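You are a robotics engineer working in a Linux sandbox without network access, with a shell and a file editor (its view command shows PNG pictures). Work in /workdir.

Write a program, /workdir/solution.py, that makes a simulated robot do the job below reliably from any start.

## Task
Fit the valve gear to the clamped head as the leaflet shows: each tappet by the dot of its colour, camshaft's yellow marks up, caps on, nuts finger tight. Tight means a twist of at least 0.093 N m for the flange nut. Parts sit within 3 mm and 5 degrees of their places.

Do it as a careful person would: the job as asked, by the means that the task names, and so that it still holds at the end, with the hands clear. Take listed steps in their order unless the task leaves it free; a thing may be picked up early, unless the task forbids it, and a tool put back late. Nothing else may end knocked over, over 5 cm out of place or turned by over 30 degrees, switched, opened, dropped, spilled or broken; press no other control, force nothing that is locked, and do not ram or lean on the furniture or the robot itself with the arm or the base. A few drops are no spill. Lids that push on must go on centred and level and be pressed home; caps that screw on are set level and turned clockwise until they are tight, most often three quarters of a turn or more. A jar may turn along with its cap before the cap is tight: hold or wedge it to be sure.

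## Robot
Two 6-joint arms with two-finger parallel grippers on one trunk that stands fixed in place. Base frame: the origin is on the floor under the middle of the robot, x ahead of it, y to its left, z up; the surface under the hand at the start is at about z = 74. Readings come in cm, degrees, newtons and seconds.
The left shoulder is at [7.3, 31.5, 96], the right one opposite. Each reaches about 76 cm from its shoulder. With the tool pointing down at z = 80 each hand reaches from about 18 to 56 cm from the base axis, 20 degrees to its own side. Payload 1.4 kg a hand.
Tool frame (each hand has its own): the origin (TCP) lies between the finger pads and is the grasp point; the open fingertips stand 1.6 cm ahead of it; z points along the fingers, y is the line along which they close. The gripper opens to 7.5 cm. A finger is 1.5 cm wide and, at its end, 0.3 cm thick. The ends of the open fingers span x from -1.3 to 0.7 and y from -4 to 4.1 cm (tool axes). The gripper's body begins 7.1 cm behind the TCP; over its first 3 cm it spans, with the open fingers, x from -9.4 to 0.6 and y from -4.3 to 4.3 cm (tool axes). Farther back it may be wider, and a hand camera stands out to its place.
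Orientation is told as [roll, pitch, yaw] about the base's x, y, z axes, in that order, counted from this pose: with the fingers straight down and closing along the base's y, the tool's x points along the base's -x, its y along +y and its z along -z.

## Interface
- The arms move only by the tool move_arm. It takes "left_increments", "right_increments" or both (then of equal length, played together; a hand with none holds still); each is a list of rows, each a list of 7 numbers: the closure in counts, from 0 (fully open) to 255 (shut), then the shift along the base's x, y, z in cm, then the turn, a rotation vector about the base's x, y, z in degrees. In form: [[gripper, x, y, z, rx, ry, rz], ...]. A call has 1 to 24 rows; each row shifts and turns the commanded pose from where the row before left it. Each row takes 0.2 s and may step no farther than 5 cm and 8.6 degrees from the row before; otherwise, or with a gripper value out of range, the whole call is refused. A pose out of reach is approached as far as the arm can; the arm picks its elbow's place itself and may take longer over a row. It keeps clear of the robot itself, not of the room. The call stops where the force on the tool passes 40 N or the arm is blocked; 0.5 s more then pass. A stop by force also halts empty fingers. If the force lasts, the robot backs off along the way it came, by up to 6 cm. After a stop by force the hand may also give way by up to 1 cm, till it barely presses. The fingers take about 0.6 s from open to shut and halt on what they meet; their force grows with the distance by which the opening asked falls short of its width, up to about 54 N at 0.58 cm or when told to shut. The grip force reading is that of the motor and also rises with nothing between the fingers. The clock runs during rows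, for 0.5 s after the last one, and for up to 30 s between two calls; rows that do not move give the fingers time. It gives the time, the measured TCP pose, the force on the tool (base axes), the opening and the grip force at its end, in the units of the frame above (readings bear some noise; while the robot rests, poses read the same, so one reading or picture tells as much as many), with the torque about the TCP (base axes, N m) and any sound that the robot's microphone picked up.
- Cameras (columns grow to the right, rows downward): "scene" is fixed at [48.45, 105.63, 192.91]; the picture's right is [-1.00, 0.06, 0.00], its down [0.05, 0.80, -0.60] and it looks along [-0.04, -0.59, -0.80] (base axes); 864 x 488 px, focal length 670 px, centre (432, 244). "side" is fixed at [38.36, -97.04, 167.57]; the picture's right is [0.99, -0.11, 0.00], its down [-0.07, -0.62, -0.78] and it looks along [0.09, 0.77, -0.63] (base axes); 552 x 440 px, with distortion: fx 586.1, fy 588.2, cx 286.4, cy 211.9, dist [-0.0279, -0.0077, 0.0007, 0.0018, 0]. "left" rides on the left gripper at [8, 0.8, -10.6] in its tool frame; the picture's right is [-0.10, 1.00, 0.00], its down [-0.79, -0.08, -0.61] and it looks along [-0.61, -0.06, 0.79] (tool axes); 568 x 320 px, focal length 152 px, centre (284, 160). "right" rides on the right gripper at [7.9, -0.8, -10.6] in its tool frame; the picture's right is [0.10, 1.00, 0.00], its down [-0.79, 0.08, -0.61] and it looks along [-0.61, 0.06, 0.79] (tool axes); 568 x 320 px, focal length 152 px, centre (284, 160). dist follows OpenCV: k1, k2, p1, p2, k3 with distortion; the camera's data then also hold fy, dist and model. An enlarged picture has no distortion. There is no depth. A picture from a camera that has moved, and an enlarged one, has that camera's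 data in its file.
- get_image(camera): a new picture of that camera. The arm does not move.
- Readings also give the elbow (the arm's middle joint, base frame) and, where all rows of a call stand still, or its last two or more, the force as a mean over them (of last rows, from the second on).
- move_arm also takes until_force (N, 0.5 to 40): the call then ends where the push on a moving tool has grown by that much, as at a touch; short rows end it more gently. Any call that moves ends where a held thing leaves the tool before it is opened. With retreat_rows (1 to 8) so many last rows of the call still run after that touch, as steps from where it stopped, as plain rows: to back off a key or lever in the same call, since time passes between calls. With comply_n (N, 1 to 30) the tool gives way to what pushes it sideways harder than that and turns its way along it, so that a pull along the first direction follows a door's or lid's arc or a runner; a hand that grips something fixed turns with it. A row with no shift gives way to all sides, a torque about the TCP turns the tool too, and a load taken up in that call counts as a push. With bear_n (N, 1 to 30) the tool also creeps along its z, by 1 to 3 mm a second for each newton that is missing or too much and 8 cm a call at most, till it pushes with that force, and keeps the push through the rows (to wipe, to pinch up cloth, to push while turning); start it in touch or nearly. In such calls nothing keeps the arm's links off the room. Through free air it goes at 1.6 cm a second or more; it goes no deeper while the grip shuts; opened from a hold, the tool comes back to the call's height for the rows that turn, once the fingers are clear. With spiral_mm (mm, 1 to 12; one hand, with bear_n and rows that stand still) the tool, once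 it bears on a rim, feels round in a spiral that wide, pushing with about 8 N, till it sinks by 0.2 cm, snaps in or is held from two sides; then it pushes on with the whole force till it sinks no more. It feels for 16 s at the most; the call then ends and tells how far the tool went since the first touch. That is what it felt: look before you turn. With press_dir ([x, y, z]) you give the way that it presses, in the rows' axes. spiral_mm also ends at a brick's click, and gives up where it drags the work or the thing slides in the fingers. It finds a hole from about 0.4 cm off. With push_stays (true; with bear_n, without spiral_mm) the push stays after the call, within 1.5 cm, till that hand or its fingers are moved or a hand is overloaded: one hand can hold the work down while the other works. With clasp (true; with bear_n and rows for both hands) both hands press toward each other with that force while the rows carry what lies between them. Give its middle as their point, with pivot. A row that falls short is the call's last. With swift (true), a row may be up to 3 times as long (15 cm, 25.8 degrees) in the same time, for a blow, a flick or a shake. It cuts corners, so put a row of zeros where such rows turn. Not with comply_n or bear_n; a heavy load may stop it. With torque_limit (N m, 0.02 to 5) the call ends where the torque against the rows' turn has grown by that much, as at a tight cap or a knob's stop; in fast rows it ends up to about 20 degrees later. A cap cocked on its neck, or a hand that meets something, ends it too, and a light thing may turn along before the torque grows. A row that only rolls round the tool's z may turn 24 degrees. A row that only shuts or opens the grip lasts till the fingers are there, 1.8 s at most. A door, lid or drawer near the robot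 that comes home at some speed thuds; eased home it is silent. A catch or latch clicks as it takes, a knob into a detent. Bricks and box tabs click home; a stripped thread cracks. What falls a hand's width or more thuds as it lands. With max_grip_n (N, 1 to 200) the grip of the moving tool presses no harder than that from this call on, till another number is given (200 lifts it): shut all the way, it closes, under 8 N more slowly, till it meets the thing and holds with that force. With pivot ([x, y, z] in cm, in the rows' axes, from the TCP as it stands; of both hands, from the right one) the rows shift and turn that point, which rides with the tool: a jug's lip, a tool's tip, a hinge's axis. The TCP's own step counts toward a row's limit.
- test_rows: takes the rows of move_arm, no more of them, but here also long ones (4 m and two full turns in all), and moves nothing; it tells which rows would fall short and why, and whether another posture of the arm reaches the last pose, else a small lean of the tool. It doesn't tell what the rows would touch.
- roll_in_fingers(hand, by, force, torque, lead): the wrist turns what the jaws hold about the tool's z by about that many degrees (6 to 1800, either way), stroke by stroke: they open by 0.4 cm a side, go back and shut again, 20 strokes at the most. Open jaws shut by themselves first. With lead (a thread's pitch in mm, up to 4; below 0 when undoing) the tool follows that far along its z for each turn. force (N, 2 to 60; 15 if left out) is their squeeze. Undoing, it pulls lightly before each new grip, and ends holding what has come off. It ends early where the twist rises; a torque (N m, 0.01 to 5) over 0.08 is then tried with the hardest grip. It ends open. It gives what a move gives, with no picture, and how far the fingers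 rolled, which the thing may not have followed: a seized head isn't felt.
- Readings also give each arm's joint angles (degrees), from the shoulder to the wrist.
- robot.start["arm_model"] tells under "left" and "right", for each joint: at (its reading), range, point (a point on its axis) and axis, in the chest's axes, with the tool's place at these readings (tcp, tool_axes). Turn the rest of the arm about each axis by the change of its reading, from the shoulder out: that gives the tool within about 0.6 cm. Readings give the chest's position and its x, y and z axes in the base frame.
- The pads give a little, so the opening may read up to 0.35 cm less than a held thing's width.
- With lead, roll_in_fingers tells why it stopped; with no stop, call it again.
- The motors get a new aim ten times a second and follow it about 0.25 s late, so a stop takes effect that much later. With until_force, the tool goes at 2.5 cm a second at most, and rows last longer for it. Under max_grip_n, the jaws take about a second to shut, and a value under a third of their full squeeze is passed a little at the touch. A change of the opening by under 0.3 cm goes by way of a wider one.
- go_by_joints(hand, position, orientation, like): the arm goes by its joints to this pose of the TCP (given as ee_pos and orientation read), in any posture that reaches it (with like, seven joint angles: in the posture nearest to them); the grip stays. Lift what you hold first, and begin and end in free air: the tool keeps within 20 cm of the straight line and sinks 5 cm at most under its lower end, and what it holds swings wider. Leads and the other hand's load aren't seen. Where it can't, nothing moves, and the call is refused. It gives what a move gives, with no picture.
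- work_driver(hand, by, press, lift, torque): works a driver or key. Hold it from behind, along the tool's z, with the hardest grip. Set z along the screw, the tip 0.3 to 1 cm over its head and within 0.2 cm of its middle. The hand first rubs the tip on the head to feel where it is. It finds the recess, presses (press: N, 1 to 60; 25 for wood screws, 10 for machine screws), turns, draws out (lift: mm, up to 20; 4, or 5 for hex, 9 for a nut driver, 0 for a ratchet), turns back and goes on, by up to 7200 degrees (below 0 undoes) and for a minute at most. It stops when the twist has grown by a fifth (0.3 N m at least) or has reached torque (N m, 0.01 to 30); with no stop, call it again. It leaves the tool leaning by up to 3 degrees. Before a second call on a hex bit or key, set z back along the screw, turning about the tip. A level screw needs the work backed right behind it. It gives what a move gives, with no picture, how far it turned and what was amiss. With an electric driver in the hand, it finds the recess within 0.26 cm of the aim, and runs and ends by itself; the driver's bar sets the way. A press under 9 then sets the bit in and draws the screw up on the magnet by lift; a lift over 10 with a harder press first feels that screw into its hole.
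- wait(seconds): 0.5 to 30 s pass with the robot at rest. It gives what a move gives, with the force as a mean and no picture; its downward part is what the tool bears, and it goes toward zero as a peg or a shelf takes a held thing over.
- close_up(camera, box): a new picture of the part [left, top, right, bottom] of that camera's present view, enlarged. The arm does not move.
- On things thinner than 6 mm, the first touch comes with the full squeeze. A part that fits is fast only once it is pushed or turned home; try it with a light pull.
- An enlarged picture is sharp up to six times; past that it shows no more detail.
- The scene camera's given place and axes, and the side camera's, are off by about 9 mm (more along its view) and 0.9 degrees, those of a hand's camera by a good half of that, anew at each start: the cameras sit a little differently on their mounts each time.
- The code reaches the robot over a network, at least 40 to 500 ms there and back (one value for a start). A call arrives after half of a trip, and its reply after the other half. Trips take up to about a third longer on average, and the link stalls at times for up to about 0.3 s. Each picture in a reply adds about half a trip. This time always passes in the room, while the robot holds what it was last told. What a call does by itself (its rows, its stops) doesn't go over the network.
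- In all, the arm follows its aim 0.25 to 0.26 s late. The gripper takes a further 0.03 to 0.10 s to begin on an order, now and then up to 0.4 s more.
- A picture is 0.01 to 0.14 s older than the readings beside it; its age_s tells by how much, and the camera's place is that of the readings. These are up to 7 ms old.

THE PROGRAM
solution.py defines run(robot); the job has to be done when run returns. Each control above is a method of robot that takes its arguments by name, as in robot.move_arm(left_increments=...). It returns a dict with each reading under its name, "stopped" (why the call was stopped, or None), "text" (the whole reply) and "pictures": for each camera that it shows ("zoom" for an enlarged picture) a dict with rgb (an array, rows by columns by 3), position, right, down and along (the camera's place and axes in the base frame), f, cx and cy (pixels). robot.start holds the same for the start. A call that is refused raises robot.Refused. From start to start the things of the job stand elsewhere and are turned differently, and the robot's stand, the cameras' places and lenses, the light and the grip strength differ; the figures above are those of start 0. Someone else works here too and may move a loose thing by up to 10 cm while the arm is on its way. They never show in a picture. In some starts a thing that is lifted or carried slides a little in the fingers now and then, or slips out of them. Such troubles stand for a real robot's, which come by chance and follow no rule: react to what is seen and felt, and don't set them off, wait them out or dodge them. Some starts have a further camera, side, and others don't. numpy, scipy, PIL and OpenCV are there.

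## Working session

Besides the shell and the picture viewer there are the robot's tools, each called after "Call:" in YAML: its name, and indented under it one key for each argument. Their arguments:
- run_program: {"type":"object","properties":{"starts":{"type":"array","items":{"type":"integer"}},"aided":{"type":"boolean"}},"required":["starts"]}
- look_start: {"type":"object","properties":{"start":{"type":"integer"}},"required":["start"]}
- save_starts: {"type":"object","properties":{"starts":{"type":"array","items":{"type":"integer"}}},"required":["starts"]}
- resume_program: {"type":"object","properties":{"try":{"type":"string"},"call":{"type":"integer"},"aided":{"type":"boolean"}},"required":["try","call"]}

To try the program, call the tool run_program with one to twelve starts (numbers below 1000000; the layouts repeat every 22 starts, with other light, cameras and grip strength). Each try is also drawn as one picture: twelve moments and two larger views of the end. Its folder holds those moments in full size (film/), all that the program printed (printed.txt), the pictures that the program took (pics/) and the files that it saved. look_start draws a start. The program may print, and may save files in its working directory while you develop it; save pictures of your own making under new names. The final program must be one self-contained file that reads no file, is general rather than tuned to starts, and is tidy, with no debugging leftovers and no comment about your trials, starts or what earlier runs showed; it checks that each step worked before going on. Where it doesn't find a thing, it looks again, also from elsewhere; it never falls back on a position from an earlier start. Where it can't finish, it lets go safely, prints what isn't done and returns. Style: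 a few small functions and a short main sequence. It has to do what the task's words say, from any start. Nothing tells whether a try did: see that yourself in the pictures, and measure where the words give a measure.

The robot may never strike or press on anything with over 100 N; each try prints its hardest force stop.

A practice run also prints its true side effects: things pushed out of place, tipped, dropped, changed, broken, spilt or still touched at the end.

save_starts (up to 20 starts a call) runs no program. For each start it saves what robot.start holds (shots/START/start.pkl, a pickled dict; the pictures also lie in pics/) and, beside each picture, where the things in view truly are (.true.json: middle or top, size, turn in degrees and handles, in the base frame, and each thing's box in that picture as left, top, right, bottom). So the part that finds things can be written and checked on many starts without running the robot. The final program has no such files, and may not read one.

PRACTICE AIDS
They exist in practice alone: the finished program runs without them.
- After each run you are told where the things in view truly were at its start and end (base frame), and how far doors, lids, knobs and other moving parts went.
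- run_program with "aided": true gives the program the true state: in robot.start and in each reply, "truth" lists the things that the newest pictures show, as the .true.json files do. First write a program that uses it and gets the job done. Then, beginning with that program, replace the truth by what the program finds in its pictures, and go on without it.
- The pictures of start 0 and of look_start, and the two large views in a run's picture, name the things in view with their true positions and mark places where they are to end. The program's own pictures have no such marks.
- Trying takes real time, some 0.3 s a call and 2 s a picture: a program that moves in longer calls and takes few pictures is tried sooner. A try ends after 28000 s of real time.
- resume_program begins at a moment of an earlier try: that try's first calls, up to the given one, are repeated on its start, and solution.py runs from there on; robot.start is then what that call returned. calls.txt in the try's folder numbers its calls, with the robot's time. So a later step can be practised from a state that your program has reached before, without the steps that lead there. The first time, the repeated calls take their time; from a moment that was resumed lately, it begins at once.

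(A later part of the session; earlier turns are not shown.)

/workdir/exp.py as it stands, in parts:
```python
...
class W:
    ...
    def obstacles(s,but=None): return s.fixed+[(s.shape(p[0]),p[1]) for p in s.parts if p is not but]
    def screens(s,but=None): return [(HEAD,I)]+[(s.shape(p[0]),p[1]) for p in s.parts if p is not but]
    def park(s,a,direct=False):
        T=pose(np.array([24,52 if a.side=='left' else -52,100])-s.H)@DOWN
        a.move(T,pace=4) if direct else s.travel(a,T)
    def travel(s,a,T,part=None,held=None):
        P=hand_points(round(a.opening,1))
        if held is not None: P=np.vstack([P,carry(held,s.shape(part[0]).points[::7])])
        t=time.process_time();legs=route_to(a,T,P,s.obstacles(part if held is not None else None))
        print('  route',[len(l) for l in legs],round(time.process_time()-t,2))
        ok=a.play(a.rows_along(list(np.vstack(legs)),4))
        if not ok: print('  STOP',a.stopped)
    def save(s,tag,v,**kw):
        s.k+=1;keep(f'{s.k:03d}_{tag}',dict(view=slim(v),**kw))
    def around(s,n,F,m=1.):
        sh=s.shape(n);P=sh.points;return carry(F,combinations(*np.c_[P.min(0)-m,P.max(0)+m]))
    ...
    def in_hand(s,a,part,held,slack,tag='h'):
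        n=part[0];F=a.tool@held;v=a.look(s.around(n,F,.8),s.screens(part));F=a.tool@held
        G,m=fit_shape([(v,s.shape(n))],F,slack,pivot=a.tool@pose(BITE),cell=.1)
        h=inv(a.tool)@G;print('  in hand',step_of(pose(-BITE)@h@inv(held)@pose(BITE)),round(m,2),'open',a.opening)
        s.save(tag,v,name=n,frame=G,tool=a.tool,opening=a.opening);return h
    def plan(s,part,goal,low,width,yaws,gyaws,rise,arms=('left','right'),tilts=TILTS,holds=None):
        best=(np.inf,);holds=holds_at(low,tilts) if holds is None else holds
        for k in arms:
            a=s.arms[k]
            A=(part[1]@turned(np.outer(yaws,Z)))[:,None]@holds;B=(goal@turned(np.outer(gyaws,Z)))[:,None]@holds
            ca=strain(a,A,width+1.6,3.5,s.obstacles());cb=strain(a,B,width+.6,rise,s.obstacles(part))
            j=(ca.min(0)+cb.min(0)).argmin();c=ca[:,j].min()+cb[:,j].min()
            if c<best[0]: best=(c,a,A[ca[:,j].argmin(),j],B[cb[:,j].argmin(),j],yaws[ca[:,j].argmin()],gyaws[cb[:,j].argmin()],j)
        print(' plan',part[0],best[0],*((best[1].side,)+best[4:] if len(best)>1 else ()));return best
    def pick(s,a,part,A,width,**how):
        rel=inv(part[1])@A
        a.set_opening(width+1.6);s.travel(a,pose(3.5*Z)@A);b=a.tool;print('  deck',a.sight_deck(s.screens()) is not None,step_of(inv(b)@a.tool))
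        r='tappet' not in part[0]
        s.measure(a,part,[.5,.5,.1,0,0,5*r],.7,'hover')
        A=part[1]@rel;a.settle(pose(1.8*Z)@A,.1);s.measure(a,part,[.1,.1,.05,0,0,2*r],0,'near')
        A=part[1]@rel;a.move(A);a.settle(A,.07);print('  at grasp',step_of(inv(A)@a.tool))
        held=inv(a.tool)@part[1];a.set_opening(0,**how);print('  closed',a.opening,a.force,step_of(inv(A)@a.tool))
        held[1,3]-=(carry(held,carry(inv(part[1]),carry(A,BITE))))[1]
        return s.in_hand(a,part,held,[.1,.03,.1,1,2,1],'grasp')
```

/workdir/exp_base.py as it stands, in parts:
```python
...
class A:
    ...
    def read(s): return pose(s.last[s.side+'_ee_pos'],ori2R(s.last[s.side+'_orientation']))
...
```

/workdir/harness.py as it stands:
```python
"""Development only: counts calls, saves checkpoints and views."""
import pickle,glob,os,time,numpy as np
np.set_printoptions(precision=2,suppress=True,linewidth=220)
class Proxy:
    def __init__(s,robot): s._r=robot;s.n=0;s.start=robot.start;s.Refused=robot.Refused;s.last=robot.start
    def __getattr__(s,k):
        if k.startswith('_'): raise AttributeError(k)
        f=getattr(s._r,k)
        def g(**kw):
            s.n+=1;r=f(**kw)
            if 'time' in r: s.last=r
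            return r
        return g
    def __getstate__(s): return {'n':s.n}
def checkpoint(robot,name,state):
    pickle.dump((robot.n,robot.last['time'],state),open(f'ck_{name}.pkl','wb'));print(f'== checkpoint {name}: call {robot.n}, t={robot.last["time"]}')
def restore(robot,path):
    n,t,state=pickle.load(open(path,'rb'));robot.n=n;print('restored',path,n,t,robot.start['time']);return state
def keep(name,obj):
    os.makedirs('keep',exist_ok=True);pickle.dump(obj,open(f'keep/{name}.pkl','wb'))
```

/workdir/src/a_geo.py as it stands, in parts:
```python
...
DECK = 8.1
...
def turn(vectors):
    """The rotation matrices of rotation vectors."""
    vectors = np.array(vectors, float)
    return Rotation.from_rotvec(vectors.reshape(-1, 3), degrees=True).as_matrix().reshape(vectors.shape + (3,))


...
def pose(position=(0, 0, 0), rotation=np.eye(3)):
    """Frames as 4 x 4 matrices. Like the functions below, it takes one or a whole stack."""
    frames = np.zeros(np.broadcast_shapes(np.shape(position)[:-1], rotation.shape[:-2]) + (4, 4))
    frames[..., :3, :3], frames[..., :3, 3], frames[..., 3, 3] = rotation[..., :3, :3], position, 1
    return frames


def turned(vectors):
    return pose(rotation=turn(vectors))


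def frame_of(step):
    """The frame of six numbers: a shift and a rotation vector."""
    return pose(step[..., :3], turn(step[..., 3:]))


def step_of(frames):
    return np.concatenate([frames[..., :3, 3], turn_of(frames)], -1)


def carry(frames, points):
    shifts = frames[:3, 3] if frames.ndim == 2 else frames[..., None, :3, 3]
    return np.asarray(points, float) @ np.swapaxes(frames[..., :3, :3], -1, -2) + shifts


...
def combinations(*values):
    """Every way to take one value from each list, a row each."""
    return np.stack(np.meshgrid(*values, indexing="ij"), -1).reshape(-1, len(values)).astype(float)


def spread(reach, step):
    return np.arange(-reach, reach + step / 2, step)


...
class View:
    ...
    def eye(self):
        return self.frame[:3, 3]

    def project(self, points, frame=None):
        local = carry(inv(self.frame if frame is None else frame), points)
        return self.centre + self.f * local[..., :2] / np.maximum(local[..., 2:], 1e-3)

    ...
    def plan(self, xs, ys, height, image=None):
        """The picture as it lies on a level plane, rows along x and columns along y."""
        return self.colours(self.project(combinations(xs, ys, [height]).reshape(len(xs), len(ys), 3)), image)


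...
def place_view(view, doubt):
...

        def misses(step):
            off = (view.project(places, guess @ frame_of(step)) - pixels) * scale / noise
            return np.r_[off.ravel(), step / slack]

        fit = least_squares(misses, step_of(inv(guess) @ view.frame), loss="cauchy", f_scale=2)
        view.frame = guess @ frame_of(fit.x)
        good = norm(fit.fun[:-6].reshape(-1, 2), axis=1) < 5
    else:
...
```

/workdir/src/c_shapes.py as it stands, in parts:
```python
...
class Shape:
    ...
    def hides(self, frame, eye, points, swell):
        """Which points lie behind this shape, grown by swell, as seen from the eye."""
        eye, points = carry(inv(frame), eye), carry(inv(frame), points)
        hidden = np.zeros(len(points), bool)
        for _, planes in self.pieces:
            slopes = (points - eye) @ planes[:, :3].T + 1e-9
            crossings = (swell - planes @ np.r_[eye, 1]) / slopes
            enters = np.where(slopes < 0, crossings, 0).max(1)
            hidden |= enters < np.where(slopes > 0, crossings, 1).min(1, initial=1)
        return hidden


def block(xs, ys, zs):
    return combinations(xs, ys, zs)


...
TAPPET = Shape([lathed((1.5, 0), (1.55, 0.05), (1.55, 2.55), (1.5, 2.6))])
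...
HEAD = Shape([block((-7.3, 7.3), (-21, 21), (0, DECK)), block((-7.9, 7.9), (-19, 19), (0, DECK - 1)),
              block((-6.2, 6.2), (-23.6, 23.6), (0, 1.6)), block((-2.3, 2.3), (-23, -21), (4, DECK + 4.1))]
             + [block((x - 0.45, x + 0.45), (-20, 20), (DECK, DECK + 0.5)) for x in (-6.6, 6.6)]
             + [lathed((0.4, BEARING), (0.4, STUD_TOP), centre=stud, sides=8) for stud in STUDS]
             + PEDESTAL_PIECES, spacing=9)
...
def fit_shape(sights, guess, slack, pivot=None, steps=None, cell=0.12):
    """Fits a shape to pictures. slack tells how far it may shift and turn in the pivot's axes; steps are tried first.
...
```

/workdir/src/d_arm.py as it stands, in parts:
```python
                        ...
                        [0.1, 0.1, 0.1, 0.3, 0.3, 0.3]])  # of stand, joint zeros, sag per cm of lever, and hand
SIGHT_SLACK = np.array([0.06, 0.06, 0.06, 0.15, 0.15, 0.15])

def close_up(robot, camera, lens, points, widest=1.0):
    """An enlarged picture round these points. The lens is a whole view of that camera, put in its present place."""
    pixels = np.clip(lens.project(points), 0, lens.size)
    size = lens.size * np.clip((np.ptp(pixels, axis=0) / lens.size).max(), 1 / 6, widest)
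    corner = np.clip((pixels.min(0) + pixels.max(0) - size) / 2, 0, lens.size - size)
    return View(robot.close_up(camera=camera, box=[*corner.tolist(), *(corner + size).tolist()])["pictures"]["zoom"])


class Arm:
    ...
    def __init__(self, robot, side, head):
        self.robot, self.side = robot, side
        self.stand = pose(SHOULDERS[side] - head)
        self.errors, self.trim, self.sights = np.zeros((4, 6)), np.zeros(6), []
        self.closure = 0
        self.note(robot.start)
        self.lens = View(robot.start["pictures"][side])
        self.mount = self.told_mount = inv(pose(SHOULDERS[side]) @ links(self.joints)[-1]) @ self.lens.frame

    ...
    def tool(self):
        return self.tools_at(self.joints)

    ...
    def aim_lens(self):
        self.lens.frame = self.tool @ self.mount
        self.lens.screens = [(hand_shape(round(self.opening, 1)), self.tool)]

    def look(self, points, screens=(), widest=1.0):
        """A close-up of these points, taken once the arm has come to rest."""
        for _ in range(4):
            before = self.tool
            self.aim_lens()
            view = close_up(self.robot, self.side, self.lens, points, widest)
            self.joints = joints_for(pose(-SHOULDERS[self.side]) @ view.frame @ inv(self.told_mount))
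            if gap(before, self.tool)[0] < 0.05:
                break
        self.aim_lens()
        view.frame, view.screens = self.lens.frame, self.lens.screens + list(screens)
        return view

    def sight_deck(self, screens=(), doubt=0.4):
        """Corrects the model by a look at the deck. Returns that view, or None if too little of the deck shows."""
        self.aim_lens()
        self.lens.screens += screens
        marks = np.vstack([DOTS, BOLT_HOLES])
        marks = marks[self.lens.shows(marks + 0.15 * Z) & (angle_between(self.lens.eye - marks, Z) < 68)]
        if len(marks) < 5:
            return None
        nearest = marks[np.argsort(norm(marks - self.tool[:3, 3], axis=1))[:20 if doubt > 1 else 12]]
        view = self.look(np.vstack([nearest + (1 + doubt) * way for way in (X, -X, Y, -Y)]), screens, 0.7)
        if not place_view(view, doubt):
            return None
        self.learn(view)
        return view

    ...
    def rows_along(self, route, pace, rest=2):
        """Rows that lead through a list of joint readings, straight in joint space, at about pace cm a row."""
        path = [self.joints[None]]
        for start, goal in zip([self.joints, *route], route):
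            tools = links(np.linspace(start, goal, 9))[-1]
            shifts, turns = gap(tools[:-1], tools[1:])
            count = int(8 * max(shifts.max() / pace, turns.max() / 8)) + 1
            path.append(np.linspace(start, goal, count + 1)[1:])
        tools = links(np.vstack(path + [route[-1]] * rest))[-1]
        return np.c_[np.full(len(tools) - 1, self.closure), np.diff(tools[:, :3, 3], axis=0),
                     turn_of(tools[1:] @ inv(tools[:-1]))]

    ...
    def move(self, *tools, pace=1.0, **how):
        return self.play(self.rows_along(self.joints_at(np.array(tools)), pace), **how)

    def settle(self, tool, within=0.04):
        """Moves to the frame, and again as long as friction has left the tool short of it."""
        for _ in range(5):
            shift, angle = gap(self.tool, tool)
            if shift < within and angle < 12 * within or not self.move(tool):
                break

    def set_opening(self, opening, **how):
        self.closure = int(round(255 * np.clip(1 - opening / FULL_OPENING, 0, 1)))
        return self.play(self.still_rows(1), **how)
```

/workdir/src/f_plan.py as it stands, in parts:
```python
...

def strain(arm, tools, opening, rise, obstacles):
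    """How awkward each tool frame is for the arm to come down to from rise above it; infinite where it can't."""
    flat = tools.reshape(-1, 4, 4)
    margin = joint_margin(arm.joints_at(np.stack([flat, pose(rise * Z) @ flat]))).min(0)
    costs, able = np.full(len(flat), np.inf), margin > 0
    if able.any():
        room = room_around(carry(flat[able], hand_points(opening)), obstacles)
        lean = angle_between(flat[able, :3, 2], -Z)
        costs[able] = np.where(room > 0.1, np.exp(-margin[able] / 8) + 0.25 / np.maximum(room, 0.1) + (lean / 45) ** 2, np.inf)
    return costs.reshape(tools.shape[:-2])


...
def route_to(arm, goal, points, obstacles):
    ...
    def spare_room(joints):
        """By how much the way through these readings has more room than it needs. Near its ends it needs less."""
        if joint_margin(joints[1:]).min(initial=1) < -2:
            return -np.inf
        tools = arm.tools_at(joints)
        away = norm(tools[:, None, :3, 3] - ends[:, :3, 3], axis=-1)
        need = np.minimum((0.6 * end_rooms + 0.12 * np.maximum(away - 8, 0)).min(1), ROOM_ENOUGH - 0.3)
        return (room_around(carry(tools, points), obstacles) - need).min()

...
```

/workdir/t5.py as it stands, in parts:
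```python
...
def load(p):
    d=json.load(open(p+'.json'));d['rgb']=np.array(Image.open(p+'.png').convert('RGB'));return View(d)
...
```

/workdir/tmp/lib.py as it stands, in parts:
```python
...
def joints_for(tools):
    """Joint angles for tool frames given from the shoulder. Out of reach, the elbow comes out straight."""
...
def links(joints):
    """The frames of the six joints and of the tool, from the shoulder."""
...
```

```bash
cd /workdir && python3 - <<'E'
s=open('src/a_geo.py').read()
s=s.replace('''        def misses(step):
            off = (view.project(places, guess @ frame_of(step)) - pixels) * scale / noise
            return np.r_[off.ravel(), step / slack]

        fit = least_squares(misses, step_of(inv(guess) @ view.frame), loss="cauchy", f_scale=2)
        view.frame = guess @ frame_of(fit.x)
''','''        so_far = step_of(inv(guess) @ view.frame)

        def misses(more):
            off = (view.project(places, guess @ frame_of(so_far + more)) - pixels) * scale / noise
            return np.r_[off.ravel(), (so_far + more) / slack]

        fit = least_squares(misses, np.zeros(6), loss="cauchy", f_scale=2)
        view.frame = guess @ frame_of(so_far + fit.x)
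''')
s=s.replace('''def turned(vectors):''','''def raised(frames, height):
    return pose(np.multiply.outer(height, Z)) @ frames


def turned(vectors):''')
open('src/a_geo.py','w').write(s)
s=open('src/c_shapes.py').read()
s=s.replace("crossings = (swell - planes @ np.r_[eye, 1]) / slopes","crossings = (swell - eye @ planes[:, :3].T - planes[:, 3]) / slopes")
s=s.replace('''block((-6.2, 6.2), (-23.6, 23.6), (0, 1.6)), block((-2.3, 2.3), (-23, -21), (4, DECK + 4.1))]''','''block((-2.3, 2.3), (-23, -21), (4, DECK + 4.1))]
             + [block((x - 1.2, x + 1.2), (-23.6, 23.6), (0, 1.6)) for x in (-4.8, 4.8)]''')
open('src/c_shapes.py','w').write(s)
s=open('src/d_arm.py').read()
a=s.index('    def look(');b=s.index('    def sight_deck')
s=s[:a]+'''    def look(self, points, screens=(), widest=1.0):
        """A close-up of these points."""
        self.aim_lens()
        view = close_up(self.robot, self.side, self.lens, points, widest)
        self.joints = joints_for(pose(-SHOULDERS[self.side]) @ view.frame @ inv(self.told_mount))
        self.aim_lens()
        view.frame, view.screens = self.lens.frame, self.lens.screens + list(screens)
        return view

'''+s[b:]
s=s.replace('''        tools = links(np.vstack(path + [route[-1]] * rest))[-1]
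''','''        path = np.vstack(path + [route[-1]] * rest)
        leads = [self.lead]
        for step in np.diff(path, axis=0):
            leads.append(np.clip(leads[-1] + 3 * step, -FRICTION_LAG, FRICTION_LAG))
        self.lead = leads[-1]
        tools = links(path + leads)[-1]
''').replace("turns.max() / 8)","turns.max() / 7.2)")
s=s.replace("        self.closure = 0\n","        self.closure, self.lead = 0, np.zeros(6)\n")
s=s.replace("SIGHT_SLACK =","FRICTION_LAG = np.array([0.15, 0.28, 0.15, 0.17, 0.2, 0.2])\nSIGHT_SLACK =")
a=s.index('    def settle(');b=s.index('    def set_opening')
s=s[:a]+'''    def glide(self, tool, within=0.07):
        """Comes down to the frame in shrinking steps, each of which takes out what the last one missed."""
        for _ in range(4):
            while (height := self.tool[2, 3] - tool[2, 3]) > 0.08:
                if not self.move(raised(tool, max(0.55 * height - 0.12, 0))):
                    return False
            if norm((self.tool - tool)[:2, 3]) < within and height > -0.12:
                break
            self.move(raised(tool, 0.5))
        return True

'''+s[b:]
open('src/d_arm.py','w').write(s)
s=open('src/f_plan.py').read()
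s=s.replace("need = np.minimum((0.6 * end_rooms +","need = np.minimum((end_rooms - 0.4 * np.abs(end_rooms) - 0.02 +")
s=s.replace('''def strain(arm, tools, opening, rise, obstacles):
    """How awkward each tool frame is for the arm to come down to from rise above it; infinite where it can't."""''','''def strain(arm, tools, opening, rise, obstacles, watched):
    """How awkward each tool frame is for the arm to come down to from rise above it; infinite where it can't.

    It counts against a frame if the head hides the watched point from the hand's camera.
    """''')
s=s.replace('''        costs[able] = np.where(room > 0.1, np.exp(-margin[able] / 8) + 0.25 / np.maximum(room, 0.1) + (lean / 45) ** 2, np.inf)
''','''        blind = HEAD.hides(np.eye(4), carry(flat[able], arm.mount[None, :3, 3])[:, 0], np.tile(watched, (able.sum(), 1)), 0)
        costs[able] = np.where(room > 0.1, np.exp(-margin[able] / 8) + 0.25 / np.maximum(room, 0.1)
                               + (lean / 45) ** 2 + 3 * blind, np.inf)
''')
open('src/f_plan.py','w').write(s)
s=open('exp.py').read()
s=s.replace("3.5,s.obstacles());","3.5,s.obstacles(),part[1][:3,3]+.5*Z);").replace("rise,s.obstacles(part))","rise,s.obstacles(part),goal[:3,3]+(low+.8)*Z)")
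s=s.replace("a.settle(pose(1.8*Z)@A,.1);","a.move(pose(1.8*Z)@A);").replace("a.move(A);a.settle(A,.07);print('  at grasp',","n=s.robot.n;a.glide(A,.12);print('  at grasp',s.robot.n-n,").replace("rows_along(list(np.vstack(legs)),4)","rows_along(list(np.vstack(legs)),4,3)")
open('exp.py','w').write(s)
E
cat > solution.py <<'E'
import sys; sys.path.insert(0,'/workdir')
from exp import *
def run(robot):
    robot=Proxy(robot);w=W(robot,1)
    checkpoint(robot,'setup',w)
    Y48=np.arange(0,360,7.5);SEAT=DECK-1.7
    taps=[p for p in w.parts if 'tappet' in p[0]]
    for colour,ys in (('black',(-11.9,-6.7,6.7,11.9)),('silver',(-16,-2.6,2.6,16))):
      for y in ys:
        part=next(p for p in taps if colour in p[0] and p[1][2,3]<1);goal=pose([0,y,DECK-1.1])
        pl=w.plan(part,goal,1.35,3.1,Y48,Y48,2.5,('left',))
        if len(pl)==1: continue
        c,a,A,B,*_=pl
        held=w.pick(a,part,A,3.1)
        a.move(pose(3*Z)@a.tool,pace=2)
        def upright(B,held,z):
            F=B@held;ax=F[:3,2];R=turn(np.degrees(np.cross(ax,Z)))@F[:3,:3];return pose([0,y,z],R)@inv(held)
        w.travel(a,upright(B,held,DECK+(3.4 if abs(y) in(2.6,16) else 1.8)),part,held)
        for i,z in enumerate((1,.25)):
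            b=a.tool;print('  deck',a.sight_deck(w.screens(part)+[(TAPPET,a.tool@held)]) is not None,step_of(inv(b)@a.tool))
            if i==0: held=w.in_hand(a,part,held,[.1,.03,.1,1,2,1],'over')
            n=robot.n;a.glide(upright(B,held,DECK+z),(.3,.07)[i]);print('  settled',robot.n-n,step_of(a.tool@held)[:5]-[0,y,0,0,0])
        for z in (-.15,-.6,-1.1):
            a.move(upright(B,held,DECK+z),pace=.3,until_force=12);print('  down',z,step_of(a.tool@held)[:5]-[0,y,0,0,0],a.force,a.stopped)
        a.set_opening(3.7);a.move(pose(3*Z)@a.tool,pace=2)
        part[1]=pose([0,y,SEAT]);n,F=part;v=a.look(w.around(n,F),w.screens(part))
        G,m=fit_shape([(v,TAPPET)],F,[.03,.03,.5,1,1,0],steps=combinations([0],[0],spread(1,.05),[0],[0],[0]),cell=.05);print('  seated',step_of(G),m);w.save('seated',v,name=n,frame=G,tool=a.tool,opening=a.opening)
    w.park(a)
    checkpoint(robot,'tappets',w)
E
python3 -c "import dev;dev.load()"
```

```text
(no output)
```

Call:
run_program:
  starts: [1]

```text
start 1: the program crashed; ended at 125 s after 87 calls; force stops 0; side effects: cam tappet3 is still touched; picture: runs/016_start1/film.png
truly, at the start (base frame, cm): camshaft middle [26.5, -0.7, 77.9], turned -90.0 degrees; silver tappet middle [27.0, 26.5, 75.3], turned -16.0 degrees; black tappet middle [37.2, 45.1, 75.3], turned 73.0 degrees; black tappet middle [45.6, 25.0, 75.3], turned -95.0 degrees; silver tappet middle [32.0, 34.4, 75.3], turned -74.0 degrees; silver tappet middle [47.6, 36.1, 75.3], turned -65.0 degrees; black tappet middle [37.8, 29.8, 75.3], turned -94.0 degrees; black tappet middle [55.8, 30.7, 75.3], turned 73.0 degrees; silver tappet middle [56.8, 20.6, 75.3], turned -159.0 degrees; camshaft cap middle [45.2, -36.0, 75.0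], turned -16.0 degrees; camshaft cap middle [61.0, -29.6, 75.0], turned -145.0 degrees; camshaft cap middle [51.4, -44.5, 75.0], turned 6.0 degrees; flange nut middle [25.3, -27.6, 74.7], turned 5.0 degrees; flange nut middle [37.5, -31.3, 74.7], turned 115.0 degrees; flange nut middle [29.0, -33.1, 74.7], turned 139.0 degrees; flange nut middle [37.6, -38.5, 74.7], turned -179.0 degrees
truly, at the end (base frame, cm): camshaft middle [26.5, -0.7, 77.9], turned -90.0 degrees; silver tappet middle [27.0, 26.5, 75.3], turned -16.0 degrees; black tappet middle [43.5, -11.9, 81.7], turned 68.0 degrees; black tappet middle [45.6, 25.0, 78.0], turned -95.0 degrees; silver tappet middle [32.0, 34.4, 75.3], turned -74.0 degrees; silver tappet middle [47.6, 36.1, 75.3], turned -65.0 degrees; black tappet middle [37.8, 29.8, 75.3], turned -94.0 degrees; black tappet middle [55.8, 30.7, 75.3], turned 73.0 degrees; silver tappet middle [56.8, 20.6, 75.3], turned -159.0 degrees; camshaft cap middle [45.2, -36.0, 75.0], turned -16.0 degrees; camshaft cap middle [61.0, -29.6, 75.0], turned -145.0 degrees; camshaft cap middle [51.4, -44.5, 75.0], turned 6.0 degrees; flange nut middle [25.3, -27.6, 74.7], turned 5.0 degrees; flange nut middle [37.5, -31.3, 74.7], turned 115.0 degrees; flange nut middle [29.0, -33.1, 74.7], turned 139.0 degrees; flange nut middle [37.6, -38.5, 74.7], turned -179.0 degrees
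.03  0.01 -0.07 -0.11 -0.12]
left True [ 0.06  0.09  0.04  0.1   0.2  -0.04]
right True [ 0.58 -0.28  0.08  1.7   2.13 -0.38]
right True [-0.    0.05 -0.    0.08  0.03  0.02]
right True [-0.07  0.04 -0.01  0.   -0.05  0.24]
right True [-0.08 -0.01  0.05  0.28 -0.12  0.04]
right True [ 0.02 -0.05  0.02  0.05  0.1   0.05]
leaflet [17.86 12.4   0.    0.   -0.    1.99] 0.8389514409959545
== checkpoint setup: call 42, t=59.5
 plan black tappet 2.266585321281576 left 247.5 315.0 10
  route [0, 1, 0] 0.13
  deck False [ 0.  0.  0.  0. -0.  0.]
  measure black tappet [-0.25 -0.39 -0.05 -0.    0.   -0.  ] 0.84
  measure black tappet [ 0.03  0.03  0.01 -0.    0.    0.  ] 0.86
  at grasp 3 [-0.05 -0.04 -0.06  0.24  0.27  0.03]
  closed 2.95 [-1.6  0.   0. ] [-0.06  0.02 -0.05  0.33  0.28  0.21]
  in hand [-0.06 -0.01 -0.05  0.02 -0.72 -0.02] 0.85 open 2.95
  route [5, 1, 2] 0.36
  deck True [ 0.29 -0.11  0.11  0.2   0.28  0.07]
  in hand [ 0.02 -0.   -0.03 -0.01  0.   -0.04] 0.86 open 2.95
  settled 1 [-0.06  0.1   9.07  0.45 -0.11]
  deck True [ 0.02  0.1   0.04 -0.03 -0.   -0.17]
  settled 9 [ 0.02 -0.05  8.28 -0.06 -0.36]
  down -0.15 [ 0.05  0.    7.84 -0.25  0.05] [ 0.7 -0.9 -0.4] None
  down -0.6 [-0.01 -0.16  7.75 -0.15  0.09] [-0.9  1.7 -0.5] None
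  down -1.1 [ 0.18 -0.09  7.17 -0.46  0.03] [ 0.3 -0.9 -0.1] None
  seated [  0.03 -11.87   6.44  -0.26   0.72  -0.  ] 0.7593527145463301
 plan black tappet 1.9953771991998748 left 195.0 202.5 1
  route [2, 1, 7] 0.51
  deck False [-0. -0. -0.  0. -0. -0.]
  measure black tappet [ 0.09  0.23  0.08  0.   -0.    0.  ] 0.69
  measure black tappet [-0.19 -0.05  0.01  0.   -0.    0.  ] 0.73
  at grasp 4 [ 0.    0.08  0.11 -0.14 -0.11  0.03]
  closed 2.95 [-0.6  0.   0.3] [ 0.    0.03  0.1  -0.19 -0.12  0.22]
  in hand [ 0.02 -0.    0.03  0.17  0.56  0.05] 0.73 open 2.95
Traceback (most recent call last):
  File "solution.py", line 18, in run
    w.travel(a,upright(B,held,DECK+(3.4 if abs(y) in(2.6,16) else 1.8)),part,held)
    ~~~~~~~~^^^^^^^^^^^^^^^^^^^^^^^^^^^^^^^^^^^^^^^^^^^^^^^^^^^^^^^^^^^^^^^^^^^^^^
  File "/workdir/exp.py", line 49, in travel
    print('  route',[len(l) for l in legs],round(time.process_time()-t,2))
                                     ^^^^
TypeError: 'NoneType' object is not iterable
```

```bash
cd /workdir; cat $(ls -d runs/* | tail -1)/printed.txt | cut -c1-110 | grep -v "route\|closed"| head -100
```

```text
head [43.    0.44 74.  ]
fingers left 0.9641014782851177
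fingers right 0.962956495787402
left True [ 0.67 -0.36 -0.84  2.35 -2.59 -1.23]
left True [-0.01 -0.05 -0.08  0.06 -0.31  0.04]
left True [-0.11 -0.03  0.08  0.1  -0.17 -0.18]
left True [-0.03  0.03  0.01 -0.07 -0.11 -0.12]
left True [ 0.06  0.09  0.04  0.1   0.2  -0.04]
right True [ 0.58 -0.28  0.08  1.7   2.13 -0.38]
right True [-0.    0.05 -0.    0.08  0.03  0.02]
right True [-0.07  0.04 -0.01  0.   -0.05  0.24]
right True [-0.08 -0.01  0.05  0.28 -0.12  0.04]
right True [ 0.02 -0.05  0.02  0.05  0.1   0.05]
leaflet [17.86 12.4   0.    0.   -0.    1.99] 0.8389514409959545
== checkpoint setup: call 42, t=59.5
 plan black tappet 2.266585321281576 left 247.5 315.0 10
  deck False [ 0.  0.  0.  0. -0.  0.]
  measure black tappet [-0.25 -0.39 -0.05 -0.    0.   -0.  ] 0.84
  measure black tappet [ 0.03  0.03  0.01 -0.    0.    0.  ] 0.86
  at grasp 3 [-0.05 -0.04 -0.06  0.24  0.27  0.03]
  in hand [-0.06 -0.01 -0.05  0.02 -0.72 -0.02] 0.85 open 2.95
  deck True [ 0.29 -0.11  0.11  0.2   0.28  0.07]
  in hand [ 0.02 -0.   -0.03 -0.01  0.   -0.04] 0.86 open 2.95
  settled 1 [-0.06  0.1   9.07  0.45 -0.11]
  deck True [ 0.02  0.1   0.04 -0.03 -0.   -0.17]
  settled 9 [ 0.02 -0.05  8.28 -0.06 -0.36]
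  down -0.15 [ 0.05  0.    7.84 -0.25  0.05] [ 0.7 -0.9 -0.4] None
  down -0.6 [-0.01 -0.16  7.75 -0.15  0.09] [-0.9  1.7 -0.5] None
  down -1.1 [ 0.18 -0.09  7.17 -0.46  0.03] [ 0.3 -0.9 -0.1] None
  seated [  0.03 -11.87   6.44  -0.26   0.72  -0.  ] 0.7593527145463301
 plan black tappet 1.9953771991998748 left 195.0 202.5 1
  deck False [-0. -0. -0.  0. -0. -0.]
  measure black tappet [ 0.09  0.23  0.08  0.   -0.    0.  ] 0.69
  measure black tappet [-0.19 -0.05  0.01  0.   -0.    0.  ] 0.73
  at grasp 4 [ 0.    0.08  0.11 -0.14 -0.11  0.03]
  in hand [ 0.02 -0.    0.03  0.17  0.56  0.05] 0.73 open 2.95
Traceback (most recent call last):
  File "solution.py", line 18, in run
    w.travel(a,upright(B,held,DECK+(3.4 if abs(y) in(2.6,16) else 1.8)),part,held)
    ~~~~~~~~^^^^^^^^^^^^^^^^^^^^^^^^^^^^^^^^^^^^^^^^^^^^^^^^^^^^^^^^^^^^^^^^^^^^^^
  File "/workdir/exp.py", line 49, in travel
TypeError: 'NoneType' object is not iterable
```

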